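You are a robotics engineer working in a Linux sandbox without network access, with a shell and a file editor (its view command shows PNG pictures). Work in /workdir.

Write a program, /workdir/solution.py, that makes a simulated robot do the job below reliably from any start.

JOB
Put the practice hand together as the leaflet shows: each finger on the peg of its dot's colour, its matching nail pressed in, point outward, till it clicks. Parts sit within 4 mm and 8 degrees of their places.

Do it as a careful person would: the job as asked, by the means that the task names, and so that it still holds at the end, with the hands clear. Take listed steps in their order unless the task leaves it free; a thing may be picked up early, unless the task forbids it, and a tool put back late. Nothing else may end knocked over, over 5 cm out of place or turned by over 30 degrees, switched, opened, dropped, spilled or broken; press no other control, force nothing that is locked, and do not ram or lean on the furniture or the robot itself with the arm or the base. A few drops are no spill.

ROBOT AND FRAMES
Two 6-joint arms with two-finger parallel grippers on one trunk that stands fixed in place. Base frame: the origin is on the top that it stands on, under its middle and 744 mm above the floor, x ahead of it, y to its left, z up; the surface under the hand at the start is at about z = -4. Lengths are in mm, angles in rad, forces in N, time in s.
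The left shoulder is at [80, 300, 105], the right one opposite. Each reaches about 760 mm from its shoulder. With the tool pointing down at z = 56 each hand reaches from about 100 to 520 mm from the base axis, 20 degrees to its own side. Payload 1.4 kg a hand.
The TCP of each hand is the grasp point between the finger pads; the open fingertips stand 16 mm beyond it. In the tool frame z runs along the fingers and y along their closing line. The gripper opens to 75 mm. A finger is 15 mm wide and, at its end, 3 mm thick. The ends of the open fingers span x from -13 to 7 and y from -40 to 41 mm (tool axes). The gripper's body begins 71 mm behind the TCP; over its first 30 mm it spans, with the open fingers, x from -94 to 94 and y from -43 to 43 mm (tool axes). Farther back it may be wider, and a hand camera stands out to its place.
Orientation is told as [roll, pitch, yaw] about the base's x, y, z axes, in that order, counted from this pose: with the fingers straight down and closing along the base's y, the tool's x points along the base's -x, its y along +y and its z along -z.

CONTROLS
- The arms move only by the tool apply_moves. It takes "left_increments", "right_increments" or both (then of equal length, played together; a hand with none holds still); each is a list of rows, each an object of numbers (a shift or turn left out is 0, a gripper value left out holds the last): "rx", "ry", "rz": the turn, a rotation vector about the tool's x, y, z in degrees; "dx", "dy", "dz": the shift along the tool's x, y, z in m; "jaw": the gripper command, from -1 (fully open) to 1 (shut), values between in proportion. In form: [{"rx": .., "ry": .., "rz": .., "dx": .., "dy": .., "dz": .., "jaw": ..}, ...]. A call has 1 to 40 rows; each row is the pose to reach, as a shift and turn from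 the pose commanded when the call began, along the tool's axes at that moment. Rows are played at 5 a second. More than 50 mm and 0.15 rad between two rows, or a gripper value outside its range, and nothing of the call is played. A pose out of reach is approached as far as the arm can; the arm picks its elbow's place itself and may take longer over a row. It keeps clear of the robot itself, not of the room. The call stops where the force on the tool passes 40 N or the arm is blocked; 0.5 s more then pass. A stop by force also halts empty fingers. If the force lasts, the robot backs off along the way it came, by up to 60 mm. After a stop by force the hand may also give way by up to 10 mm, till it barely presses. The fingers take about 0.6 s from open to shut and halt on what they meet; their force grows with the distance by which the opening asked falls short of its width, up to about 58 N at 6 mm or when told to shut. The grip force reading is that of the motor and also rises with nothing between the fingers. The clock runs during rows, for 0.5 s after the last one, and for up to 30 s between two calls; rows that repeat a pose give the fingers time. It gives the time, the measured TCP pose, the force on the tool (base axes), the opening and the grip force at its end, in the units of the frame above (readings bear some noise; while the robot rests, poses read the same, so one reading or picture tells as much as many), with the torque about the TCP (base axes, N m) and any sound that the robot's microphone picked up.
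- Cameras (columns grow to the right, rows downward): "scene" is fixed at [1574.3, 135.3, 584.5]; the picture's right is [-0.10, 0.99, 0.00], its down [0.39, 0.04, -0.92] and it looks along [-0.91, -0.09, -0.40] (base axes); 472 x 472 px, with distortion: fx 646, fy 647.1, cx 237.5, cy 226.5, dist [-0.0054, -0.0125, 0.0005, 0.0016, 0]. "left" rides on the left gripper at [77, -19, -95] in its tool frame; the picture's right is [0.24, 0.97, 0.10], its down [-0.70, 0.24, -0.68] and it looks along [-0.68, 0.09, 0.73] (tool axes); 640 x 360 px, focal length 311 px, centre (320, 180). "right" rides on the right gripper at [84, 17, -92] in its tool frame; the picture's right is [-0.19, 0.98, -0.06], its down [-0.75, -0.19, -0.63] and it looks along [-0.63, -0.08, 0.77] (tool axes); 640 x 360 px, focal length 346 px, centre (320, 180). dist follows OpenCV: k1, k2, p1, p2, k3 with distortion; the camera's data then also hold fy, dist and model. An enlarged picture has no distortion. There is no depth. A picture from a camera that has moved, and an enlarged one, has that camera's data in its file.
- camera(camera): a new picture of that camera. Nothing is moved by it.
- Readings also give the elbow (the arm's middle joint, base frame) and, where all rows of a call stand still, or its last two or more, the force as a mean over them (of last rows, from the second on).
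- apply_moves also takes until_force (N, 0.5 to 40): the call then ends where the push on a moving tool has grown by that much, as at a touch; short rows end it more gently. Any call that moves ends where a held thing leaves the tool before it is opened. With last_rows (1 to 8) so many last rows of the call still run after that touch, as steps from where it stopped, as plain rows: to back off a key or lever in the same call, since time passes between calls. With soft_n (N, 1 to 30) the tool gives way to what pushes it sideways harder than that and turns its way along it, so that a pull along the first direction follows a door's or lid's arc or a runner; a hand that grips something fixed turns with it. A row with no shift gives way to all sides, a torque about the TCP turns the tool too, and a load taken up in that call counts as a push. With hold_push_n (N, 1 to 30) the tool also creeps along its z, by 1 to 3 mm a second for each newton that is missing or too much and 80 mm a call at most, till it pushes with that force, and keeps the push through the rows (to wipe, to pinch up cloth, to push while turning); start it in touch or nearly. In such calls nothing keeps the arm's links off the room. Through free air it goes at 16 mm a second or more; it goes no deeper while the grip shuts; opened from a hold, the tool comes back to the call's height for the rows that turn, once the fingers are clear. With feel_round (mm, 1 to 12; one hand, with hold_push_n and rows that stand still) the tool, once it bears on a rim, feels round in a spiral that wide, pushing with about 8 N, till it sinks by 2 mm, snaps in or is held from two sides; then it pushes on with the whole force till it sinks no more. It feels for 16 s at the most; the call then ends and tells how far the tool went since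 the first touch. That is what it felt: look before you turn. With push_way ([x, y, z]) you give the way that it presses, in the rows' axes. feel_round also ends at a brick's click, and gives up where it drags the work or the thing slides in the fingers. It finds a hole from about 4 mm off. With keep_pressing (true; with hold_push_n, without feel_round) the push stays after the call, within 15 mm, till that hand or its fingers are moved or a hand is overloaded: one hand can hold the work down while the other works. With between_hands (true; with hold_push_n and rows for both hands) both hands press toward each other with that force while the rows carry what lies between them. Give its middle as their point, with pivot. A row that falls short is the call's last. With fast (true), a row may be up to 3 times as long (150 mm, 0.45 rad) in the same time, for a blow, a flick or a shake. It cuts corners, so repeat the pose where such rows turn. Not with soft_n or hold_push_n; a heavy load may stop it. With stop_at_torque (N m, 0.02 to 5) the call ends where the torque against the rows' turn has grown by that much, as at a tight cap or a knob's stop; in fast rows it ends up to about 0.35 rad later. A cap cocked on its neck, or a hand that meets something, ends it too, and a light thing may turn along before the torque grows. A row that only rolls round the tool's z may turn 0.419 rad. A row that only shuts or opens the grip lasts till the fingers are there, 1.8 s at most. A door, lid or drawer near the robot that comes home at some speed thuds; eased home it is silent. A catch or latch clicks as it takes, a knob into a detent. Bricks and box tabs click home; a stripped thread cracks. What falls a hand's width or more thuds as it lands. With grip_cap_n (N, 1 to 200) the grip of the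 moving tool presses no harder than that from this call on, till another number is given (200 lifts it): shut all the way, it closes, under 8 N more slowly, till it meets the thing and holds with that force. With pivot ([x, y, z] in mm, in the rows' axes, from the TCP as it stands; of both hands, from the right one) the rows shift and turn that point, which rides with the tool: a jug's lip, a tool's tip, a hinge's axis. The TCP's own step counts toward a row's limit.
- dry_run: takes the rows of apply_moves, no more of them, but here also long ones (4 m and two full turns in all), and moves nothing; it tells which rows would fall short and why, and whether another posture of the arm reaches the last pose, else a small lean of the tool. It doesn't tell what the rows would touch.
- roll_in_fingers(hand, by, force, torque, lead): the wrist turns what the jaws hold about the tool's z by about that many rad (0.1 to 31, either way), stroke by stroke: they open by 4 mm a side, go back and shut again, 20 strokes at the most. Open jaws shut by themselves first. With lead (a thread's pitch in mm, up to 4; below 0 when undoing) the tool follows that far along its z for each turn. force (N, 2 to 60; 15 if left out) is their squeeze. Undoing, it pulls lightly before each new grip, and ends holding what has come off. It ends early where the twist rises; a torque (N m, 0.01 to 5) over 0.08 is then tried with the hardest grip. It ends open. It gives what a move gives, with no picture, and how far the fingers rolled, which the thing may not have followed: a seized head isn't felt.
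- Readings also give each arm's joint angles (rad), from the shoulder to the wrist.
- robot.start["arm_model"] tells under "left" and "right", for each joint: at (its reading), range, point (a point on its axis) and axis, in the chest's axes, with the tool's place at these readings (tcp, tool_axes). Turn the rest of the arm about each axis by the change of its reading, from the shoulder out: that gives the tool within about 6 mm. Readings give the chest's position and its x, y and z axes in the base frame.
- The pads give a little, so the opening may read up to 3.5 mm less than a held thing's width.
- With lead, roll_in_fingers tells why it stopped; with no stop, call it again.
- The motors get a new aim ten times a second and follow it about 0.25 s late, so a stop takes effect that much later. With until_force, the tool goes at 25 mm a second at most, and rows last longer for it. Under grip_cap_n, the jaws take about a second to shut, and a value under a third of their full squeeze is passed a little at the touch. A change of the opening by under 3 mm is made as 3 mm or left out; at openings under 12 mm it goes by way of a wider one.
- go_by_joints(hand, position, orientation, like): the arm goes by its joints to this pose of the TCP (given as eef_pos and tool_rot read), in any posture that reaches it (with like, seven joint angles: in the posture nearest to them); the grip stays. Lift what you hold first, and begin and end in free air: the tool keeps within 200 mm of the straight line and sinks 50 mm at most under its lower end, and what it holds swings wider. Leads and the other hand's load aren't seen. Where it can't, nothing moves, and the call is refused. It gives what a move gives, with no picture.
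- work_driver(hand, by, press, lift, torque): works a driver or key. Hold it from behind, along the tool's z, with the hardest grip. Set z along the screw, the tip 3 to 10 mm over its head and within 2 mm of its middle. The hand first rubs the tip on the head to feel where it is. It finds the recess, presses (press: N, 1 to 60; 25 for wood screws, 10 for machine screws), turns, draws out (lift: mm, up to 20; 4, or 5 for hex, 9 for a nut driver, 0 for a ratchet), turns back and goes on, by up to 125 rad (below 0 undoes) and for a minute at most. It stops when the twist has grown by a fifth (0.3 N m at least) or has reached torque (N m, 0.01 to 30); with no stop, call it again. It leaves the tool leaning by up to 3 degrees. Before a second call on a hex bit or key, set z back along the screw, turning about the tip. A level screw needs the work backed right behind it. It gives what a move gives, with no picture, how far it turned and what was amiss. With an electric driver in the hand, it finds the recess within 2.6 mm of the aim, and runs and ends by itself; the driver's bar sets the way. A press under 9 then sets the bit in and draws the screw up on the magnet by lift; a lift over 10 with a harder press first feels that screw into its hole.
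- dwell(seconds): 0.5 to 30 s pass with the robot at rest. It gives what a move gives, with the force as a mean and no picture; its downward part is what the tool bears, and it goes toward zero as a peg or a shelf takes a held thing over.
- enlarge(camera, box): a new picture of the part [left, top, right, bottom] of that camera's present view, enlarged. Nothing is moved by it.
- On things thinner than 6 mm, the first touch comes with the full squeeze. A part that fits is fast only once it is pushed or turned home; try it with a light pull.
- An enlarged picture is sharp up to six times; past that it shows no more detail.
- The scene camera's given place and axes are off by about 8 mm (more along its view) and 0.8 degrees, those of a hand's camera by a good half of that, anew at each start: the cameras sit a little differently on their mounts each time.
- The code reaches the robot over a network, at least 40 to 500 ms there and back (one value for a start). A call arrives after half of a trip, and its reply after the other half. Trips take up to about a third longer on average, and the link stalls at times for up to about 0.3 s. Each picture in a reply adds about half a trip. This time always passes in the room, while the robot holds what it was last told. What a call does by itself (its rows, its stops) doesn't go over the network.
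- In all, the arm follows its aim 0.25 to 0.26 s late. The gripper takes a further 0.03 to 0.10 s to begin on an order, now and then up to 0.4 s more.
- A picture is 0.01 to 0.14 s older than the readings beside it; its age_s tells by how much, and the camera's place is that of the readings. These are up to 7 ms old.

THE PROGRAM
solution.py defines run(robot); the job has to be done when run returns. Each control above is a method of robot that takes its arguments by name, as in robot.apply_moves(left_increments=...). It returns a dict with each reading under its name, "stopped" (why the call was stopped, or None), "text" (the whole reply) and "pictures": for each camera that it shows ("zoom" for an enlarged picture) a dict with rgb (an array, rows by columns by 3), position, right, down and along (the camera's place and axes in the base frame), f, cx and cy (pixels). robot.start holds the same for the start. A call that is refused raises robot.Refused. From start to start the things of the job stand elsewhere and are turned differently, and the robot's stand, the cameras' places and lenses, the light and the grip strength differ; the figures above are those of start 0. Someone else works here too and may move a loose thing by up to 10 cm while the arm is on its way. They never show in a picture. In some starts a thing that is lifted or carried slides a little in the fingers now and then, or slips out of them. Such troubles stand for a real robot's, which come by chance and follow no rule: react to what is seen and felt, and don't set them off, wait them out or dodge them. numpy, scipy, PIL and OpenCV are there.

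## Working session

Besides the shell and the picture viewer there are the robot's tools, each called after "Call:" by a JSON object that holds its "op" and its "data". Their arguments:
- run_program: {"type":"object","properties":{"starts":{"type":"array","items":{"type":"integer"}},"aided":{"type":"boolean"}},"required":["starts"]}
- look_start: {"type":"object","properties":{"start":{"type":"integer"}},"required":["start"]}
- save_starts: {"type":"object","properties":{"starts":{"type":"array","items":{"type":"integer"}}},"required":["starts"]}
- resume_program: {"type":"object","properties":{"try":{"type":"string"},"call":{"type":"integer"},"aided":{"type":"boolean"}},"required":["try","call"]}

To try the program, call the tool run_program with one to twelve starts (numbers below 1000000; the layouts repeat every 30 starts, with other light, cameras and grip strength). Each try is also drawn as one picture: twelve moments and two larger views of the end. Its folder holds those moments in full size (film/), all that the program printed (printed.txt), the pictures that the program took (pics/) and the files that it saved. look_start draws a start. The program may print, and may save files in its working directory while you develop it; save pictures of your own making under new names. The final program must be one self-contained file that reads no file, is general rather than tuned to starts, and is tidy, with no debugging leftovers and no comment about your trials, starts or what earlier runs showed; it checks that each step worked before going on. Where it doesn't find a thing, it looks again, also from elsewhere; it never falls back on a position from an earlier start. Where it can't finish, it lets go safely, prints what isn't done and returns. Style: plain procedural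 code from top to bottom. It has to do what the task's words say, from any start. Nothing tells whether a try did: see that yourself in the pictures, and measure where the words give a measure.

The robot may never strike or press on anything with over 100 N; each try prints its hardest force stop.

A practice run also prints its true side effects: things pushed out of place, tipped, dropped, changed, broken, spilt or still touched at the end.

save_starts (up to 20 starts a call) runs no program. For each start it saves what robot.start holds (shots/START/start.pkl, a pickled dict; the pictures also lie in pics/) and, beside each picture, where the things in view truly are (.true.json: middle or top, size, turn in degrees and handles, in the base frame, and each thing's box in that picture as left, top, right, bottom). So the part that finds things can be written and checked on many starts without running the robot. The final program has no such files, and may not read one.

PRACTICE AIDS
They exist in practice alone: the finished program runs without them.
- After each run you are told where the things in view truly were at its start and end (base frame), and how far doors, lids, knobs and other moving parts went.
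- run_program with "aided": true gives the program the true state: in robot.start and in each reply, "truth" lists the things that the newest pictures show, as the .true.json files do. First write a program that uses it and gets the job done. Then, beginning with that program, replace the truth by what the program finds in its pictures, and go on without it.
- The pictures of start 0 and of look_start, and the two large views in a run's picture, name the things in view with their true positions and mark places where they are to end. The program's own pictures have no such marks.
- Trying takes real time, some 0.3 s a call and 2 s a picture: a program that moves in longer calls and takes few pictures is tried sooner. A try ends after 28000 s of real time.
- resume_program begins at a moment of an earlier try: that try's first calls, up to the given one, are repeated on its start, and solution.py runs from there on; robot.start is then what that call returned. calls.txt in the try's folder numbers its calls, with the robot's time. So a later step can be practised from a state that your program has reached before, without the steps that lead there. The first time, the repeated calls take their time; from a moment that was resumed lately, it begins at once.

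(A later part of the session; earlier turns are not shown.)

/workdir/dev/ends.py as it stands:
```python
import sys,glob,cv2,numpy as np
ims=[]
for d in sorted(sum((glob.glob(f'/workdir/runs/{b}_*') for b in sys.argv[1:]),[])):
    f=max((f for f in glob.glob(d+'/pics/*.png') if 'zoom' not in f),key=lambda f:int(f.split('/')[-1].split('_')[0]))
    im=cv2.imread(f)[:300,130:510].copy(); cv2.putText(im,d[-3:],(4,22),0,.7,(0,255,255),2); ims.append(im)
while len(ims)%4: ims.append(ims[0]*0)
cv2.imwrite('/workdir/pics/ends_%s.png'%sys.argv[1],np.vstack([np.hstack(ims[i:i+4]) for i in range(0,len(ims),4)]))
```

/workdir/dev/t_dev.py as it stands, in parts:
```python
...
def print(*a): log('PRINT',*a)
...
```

```bash
cd /workdir && cmp solution.py dev/final_v14.py && echo same && python3 dev/ends.py 056; cat dev/verify.py; python3 dev/verify.py <<'EOF'
334: 311 -25 18 -88,337 -84 14 -38,277 -57 14 -70,264 -27 13 -83,270 6 14 -97,288 34 14 -113,319 -107 15 -38,241 -70 15 -70,220 -33 15 -84,230 11 15 -98,259 47 15 -113
335: 382 -114 17 -106,389 -178 13 -55,341 -135 13 -86,338 -102 13 -102,353 -73 13 -116,380 -52 13 -132,366 -194 14 -55,304 -138 14 -87,295 -93 14 -102,317 -55 14 -117,-
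336: 386 1 21 -97,402 -57 18 -45,352 -25 18 -77,344 5 18 -93,353 34 18 -106,374 57 18 -121,383 -76 19 -45,317 -33 19 -77,303 7 19 -93,317 44 19 -107,350 72 19 -122
337: 311 23 19 85,291 88 15 139,350 53 15 103,360 19 15 90,350 -14 15 75,326 -42 15 59,311 111 16 139,389 62 17 104,406 18 17 89,391 -25 17 74,354 -59 17 59
338: 382 -48 23 -86,413 -110 19 -33,348 -84 19 -68,332 -52 19 -81,337 -17 19 -95,357 14 19 -111,396 -136 21 -34,310 -99 21 -68,286 -60 21 -81,295 -13 21 -96,326 26 21 -112
339: 315 -22 24 -5,380 -1 20 48,346 -60 20 14,312 -71 20 1,279 -61 20 -13,252 -38 20 -29,403 -22 22 46,356 -99 22 14,313 -117 22 0,269 -103 22 -14,236 -66 22 -30
340: 409 -70 22 138,347 -48 18 -171,409 -23 18 157,441 -34 18 144,460 -62 18 129,469 -95 18 113,-,424 14 20 158,467 2 21 143,492 -36 20 129,-
341: 418 27 20 -96,436 -34 16 -46,381 0 16 -78,372 31 16 -91,382 62 16 -104,404 87 16 -121,415 -54 18 -45,344 -8 18 -77,328 32 18 -92,344 72 18 -106,378 103 18 -122
342: 254 -229 25 -176,196 -258 21 -124,219 -198 21 -156,249 -183 21 -171,282 -187 21 176,311 -205 21 160,171 -241 23 -124,203 -163 23 -156,242 -139 23 -170,285 -146 23 176,322 -176 23 159
343: 397 -102 20 -97,414 -166 16 -44,358 -130 16 -78,349 -97 16 -93,360 -65 16 -106,383 -39 16 -121,393 -187 18 -45,319 -138 18 -79,303 -94 18 -93,319 -54 18 -106,356 -22 18 -121
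344: 317 25 22 -92,341 -39 17 -39,280 -7 17 -73,267 26 17 -87,276 60 17 -102,297 89 17 -116,322 -63 19 -41,242 -19 19 -73,221 23 19 -87,234 69 19 -102,268 103 19 -117
345: 311 -1 19 -110,313 -61 15 -58,271 -19 15 -91,269 13 15 -106,285 38 15 -118,311 57 15 -135,290 -75 16 -58,236 -18 16 -91,230 24 16 -106,252 56 16 -119,291 78 16 -135
EOF
```

```text
same
# true end poses (board, thumb, index, middle, ring, little, then their nails: x y z yaw) against the seats
import sys,numpy as np
sys.path.insert(0,'/workdir/dev'); import mk; S=mk.load()
C=['red','yellow','teal','blue','purple']
def mid(n): s=S.skin_of(n); return (s.min(0)+s.max(0))/2
for line in sys.stdin:
    if not line.strip(): continue
    k,rest=line.split(':'); P=np.array([[float(v) for v in p.split()] if p.strip()!='-' else [np.nan]*4 for p in rest.split(',')])
    B=S.at(*P[0,:3],np.radians(P[0,3])); loc=S.moved(np.linalg.inv(B),P[1:,:3]); want=[];yaw=[]
    for kind in('finger','nail'):
        for c in C:
            T=S.seat_of(c+' finger')[1]; T=T@S.seat_of(c+' nail')[1] if kind=='nail' else T
            want.append(S.moved(T,mid(c+' '+kind))-[0,0,26.5]); yaw.append(S.PEG[c][2])
    want=np.array(want); ok=~np.isnan(loc[:,0]); s=(loc[ok,:2]*want[ok,:2]).sum()/(want[ok,:2]**2).sum()
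    e=loc-s*want; a=(P[1:,3]-P[0,3]-yaw+180)%360-180
    print(k,'parts',ok.sum(),'size %.2f'%s,'worst %.1f mm'%np.nanmax(np.linalg.norm(e,axis=1)),'dz %.1f..%.1f'%(np.nanmin(e[:,2]),np.nanmax(e[:,2])),'worst turn %.0f deg'%np.nanmax(abs(a)))
334 parts 10 size 1.00 worst 2.1 mm dz -0.9..0.1 worst turn 2 deg
335 parts 9 size 0.98 worst 1.5 mm dz -0.1..-0.0 worst turn 2 deg
336 parts 10 size 0.92 worst 1.7 mm dz 0.7..0.7 worst turn 1 deg
337 parts 10 size 1.05 worst 2.3 mm dz 0.1..1.1 worst turn 2 deg
338 parts 10 size 1.06 worst 1.8 mm dz 0.3..1.1 worst turn 1 deg
339 parts 10 size 1.04 worst 1.8 mm dz 0.2..1.1 worst turn 1 deg
340 parts 8 size 1.02 worst 2.0 mm dz 0.1..2.0 worst turn 1 deg
341 parts 10 size 0.98 worst 1.6 mm dz -0.0..0.9 worst turn 2 deg
342 parts 10 size 1.00 worst 2.5 mm dz 0.0..0.9 worst turn 1 deg
343 parts 10 size 1.03 worst 1.9 mm dz 0.2..1.0 worst turn 1 deg
344 parts 10 size 1.05 worst 1.4 mm dz -0.7..0.1 worst turn 1 deg
345 parts 10 size 0.93 worst 1.9 mm dz -0.3..-0.2 worst turn 1 deg
```

```bash
cd /workdir && cat dev/ends.py; ls pics | tail -5; python3 -c "
from PIL import Image; print(Image.open('pics/ends_056.png').size)"; ls -d */*056* 2>/dev/null | head -20
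```

```text
import sys,glob,cv2,numpy as np
ims=[]
for d in sorted(sum((glob.glob(f'/workdir/runs/{b}_*') for b in sys.argv[1:]),[])):
    f=max((f for f in glob.glob(d+'/pics/*.png') if 'zoom' not in f),key=lambda f:int(f.split('/')[-1].split('_')[0]))
    im=cv2.imread(f)[:300,130:510].copy(); cv2.putText(im,d[-3:],(4,22),0,.7,(0,255,255),2); ims.append(im)
while len(ims)%4: ims.append(ims[0]*0)
cv2.imwrite('/workdir/pics/ends_%s.png'%sys.argv[1],np.vstack([np.hstack(ims[i:i+4]) for i in range(0,len(ims),4)]))
m2.png
m22.png
m326.png
m326b.png
m330.png
(1520, 900)
pics/ends_056.png
runs/056_start334
runs/056_start335
runs/056_start336
runs/056_start337
runs/056_start338
runs/056_start339
runs/056_start340
runs/056_start341
runs/056_start342
runs/056_start343
runs/056_start344
runs/056_start345
```

View /workdir/pics/ends_056.png

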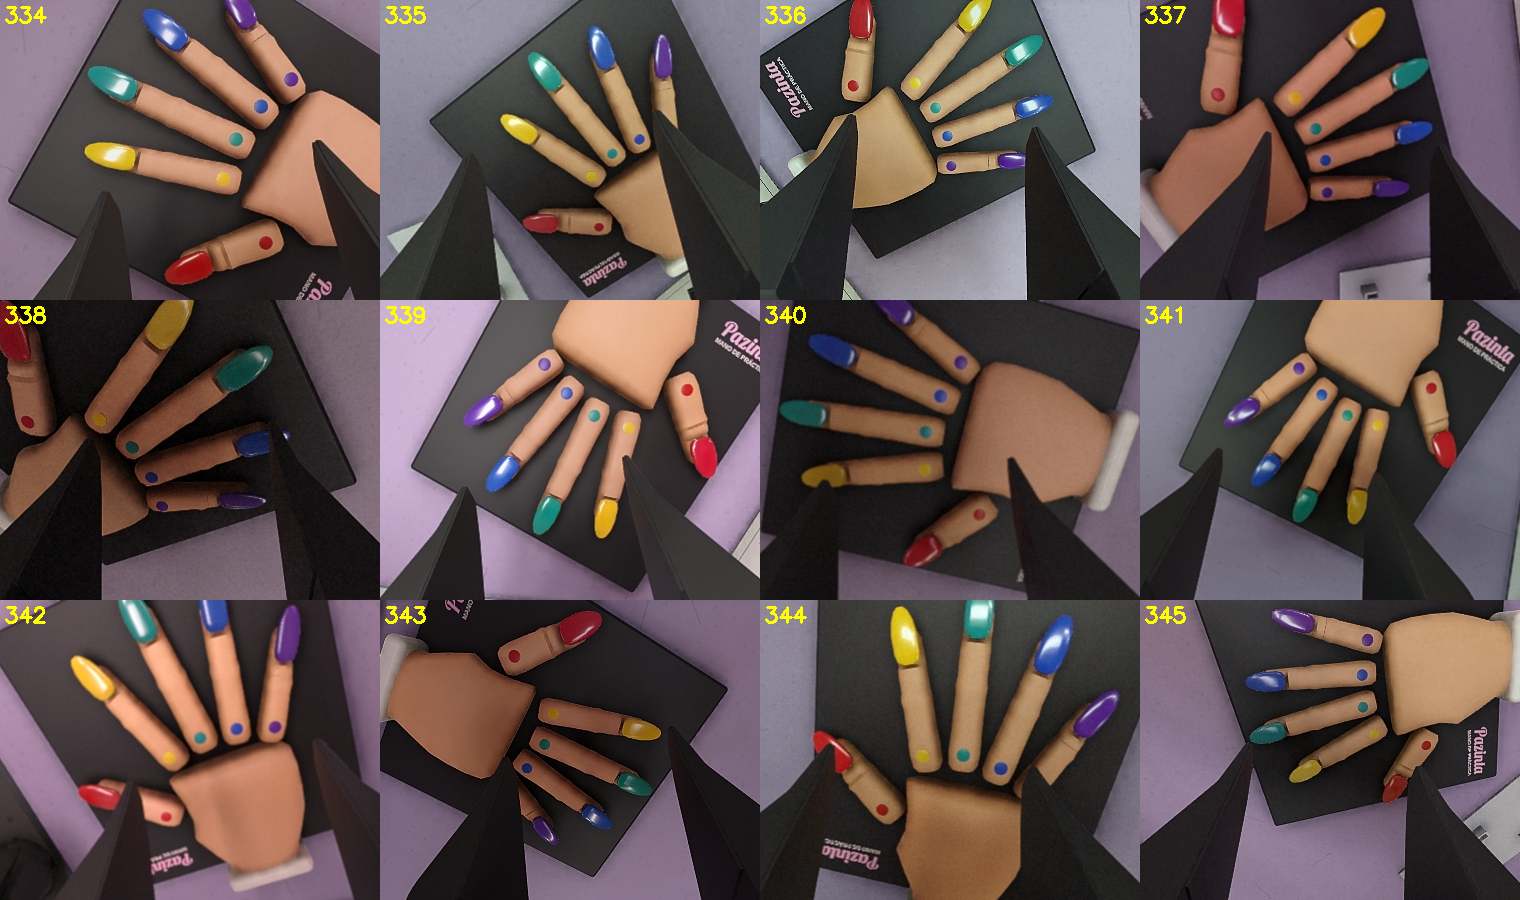

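```bash
cd /workdir && ls runs/056_start340; for d in runs/056_*; do echo "== $d  clicks in calls: $(grep -ci click $d/calls.txt)"; cat $d/printed.txt | cut -c1-200 | head -30; done
```

```text
calls.txt
film
film.png
pics
printed.txt
solution.py
== runs/056_start334  clicks in calls: 0
The practice hand is together.
== runs/056_start335  clicks in calls: 0
the purple nail has not gone into its seat
The practice hand is together.
== runs/056_start336  clicks in calls: 0
the left arm stopped: stopped in row 1 (left hand): the held thing left the tool; the commanded pose is now the measured one
the purple nail has not gone into its seat
the purple nail is not home yet
The practice hand is together.
== runs/056_start337  clicks in calls: 0
the teal nail is not home yet
The practice hand is together.
== runs/056_start338  clicks in calls: 0
the blue nail is not where it was
The practice hand is together.
== runs/056_start339  clicks in calls: 0
The practice hand is together.
== runs/056_start340  clicks in calls: 0
The practice hand is together.
== runs/056_start341  clicks in calls: 0
the purple nail is not home yet
The practice hand is together.
== runs/056_start342  clicks in calls: 0
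the blue nail is not home yet
the purple nail is not home yet
The practice hand is together.
== runs/056_start343  clicks in calls: 0
the right arm stopped: stopped in row 6 (right hand): the held thing left the tool; the commanded pose is now the measured one
the blue nail has come out of its seat
The practice hand is together.
== runs/056_start344  clicks in calls: 0
the teal nail is not where it was
The practice hand is together.
== runs/056_start345  clicks in calls: 0
the yellow finger is not where it was
The practice hand is together.
```

```bash
cd /workdir && wc solution.py && grep -n -i "click" solution.py && sed -n '/^def run/,$p' solution.py
```

```text
 1934 12691 94421 solution.py
1719:def clicks():
1724:    """A finger has to sit home on its peg, and a nail has to have clicked."""
1725:    return sits_home(name) if name.endswith('finger') else clicks() > sum(part.endswith('nail') for part in DONE)
1752:    """Press a held part harder and harder till it is down or, if it is a nail, till it clicks. Then ease off.
1756:    nail, before, seat = name.endswith('nail'), clicks(), seat_pose(name)[:3, 3]
1762:        home = clicks() > before if nail else force > 4 and height < 0.5
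1765:    if press(robot, hand, goal, seat, 2)[2] > max(height, 0) + 3 and clicks() == before:
def run(robot):
    begin_belief()
    read_arms(robot.start)
    if persist(robot, raise_arms) and persist(robot, survey):
        for _ in range(3):
            if not assemble(robot) or finish(robot):
                break
    if not persist(robot, stand_back):
        print('Not done: the hands are not clear.')
    if len(DONE) < len(PARTS):
        print('Not done:', ', '.join(name for name in PARTS if name not in DONE))
    else:
        print('The practice hand is together.')
```

```bash
cd /workdir && cmp solution.py runs/056_start340/solution.py && echo "same as tried"; grep -n -E "truth|open\(|imread|imwrite|np\.load|np\.save|pickle" solution.py; grep -n -E "^(import|from)" solution.py; sed -n 1715,1730p solution.py; grep -n "DONE" solution.py; ls runs/056_start340/film
```

```text
same as tried
7:import functools
8:import itertools
9:import re
11:import cv2
12:import numpy as np
13:from scipy.spatial import ConvexHull
14:from scipy.spatial.distance import cdist
15:from scipy.spatial.transform import Rotation


# ---------------------------------------------------------------- fitting

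def clicks():
    return SOUNDS.count('snap') - SOUNDS.count('pop')


def is_fitted(name):
    """A finger has to sit home on its peg, and a nail has to have clicked."""
    return sits_home(name) if name.endswith('finger') else clicks() > sum(part.endswith('nail') for part in DONE)


def tick_off(name):
    if not is_fitted(name):
        raise RuntimeError('the %s is not home yet' % name)
26:DONE = set()  # the parts that sit in their seats
348:    for record in (THINGS, DONE, STANDS, TRIED, SOUNDS):
912:    if name in DONE:
1472:                or (name in MISSING or name not in DONE) and find(view, name)):
1725:    return sits_home(name) if name.endswith('finger') else clicks() > sum(part.endswith('nail') for part in DONE)
1731:    DONE.add(name)
1891:    DONE.difference_update(name for name in PARTS if name in unseen or not sits_home(name))
1897:    while len(DONE) < len(PARTS):
1898:        name = next(part for part in PARTS if part not in DONE)
1902:        DONE.difference_update([part for part in DONE if not stands_in_seat(part) or MISSING.get(part, 0) > 1])
1911:    return attempt(robot, inspect) and len(DONE) == len(PARTS) and not crooked_fingers(2.7)
1931:    if len(DONE) < len(PARTS):
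1932:        print('Not done:', ', '.join(name for name in PARTS if name not in DONE))
00_0s.png
01_32s.png
02_75s.png
03_109s.png
04_140s.png
05_197s.png
06_254s.png
07_353s.png
08_445s.png
09_552s.png
10_756s.png
11_833s.png
```

View /workdir/runs/056_start340/film.png

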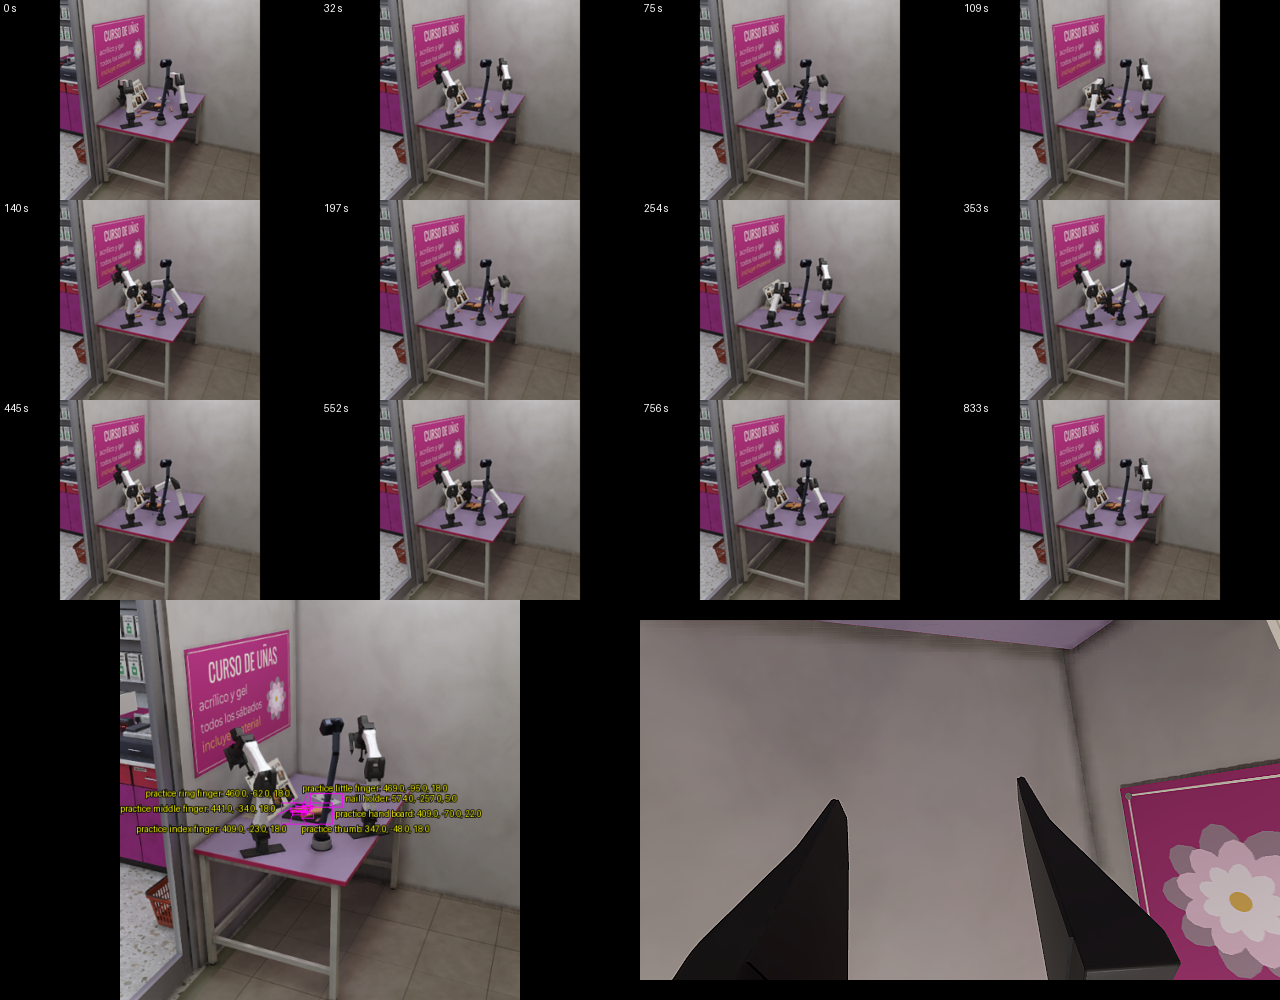

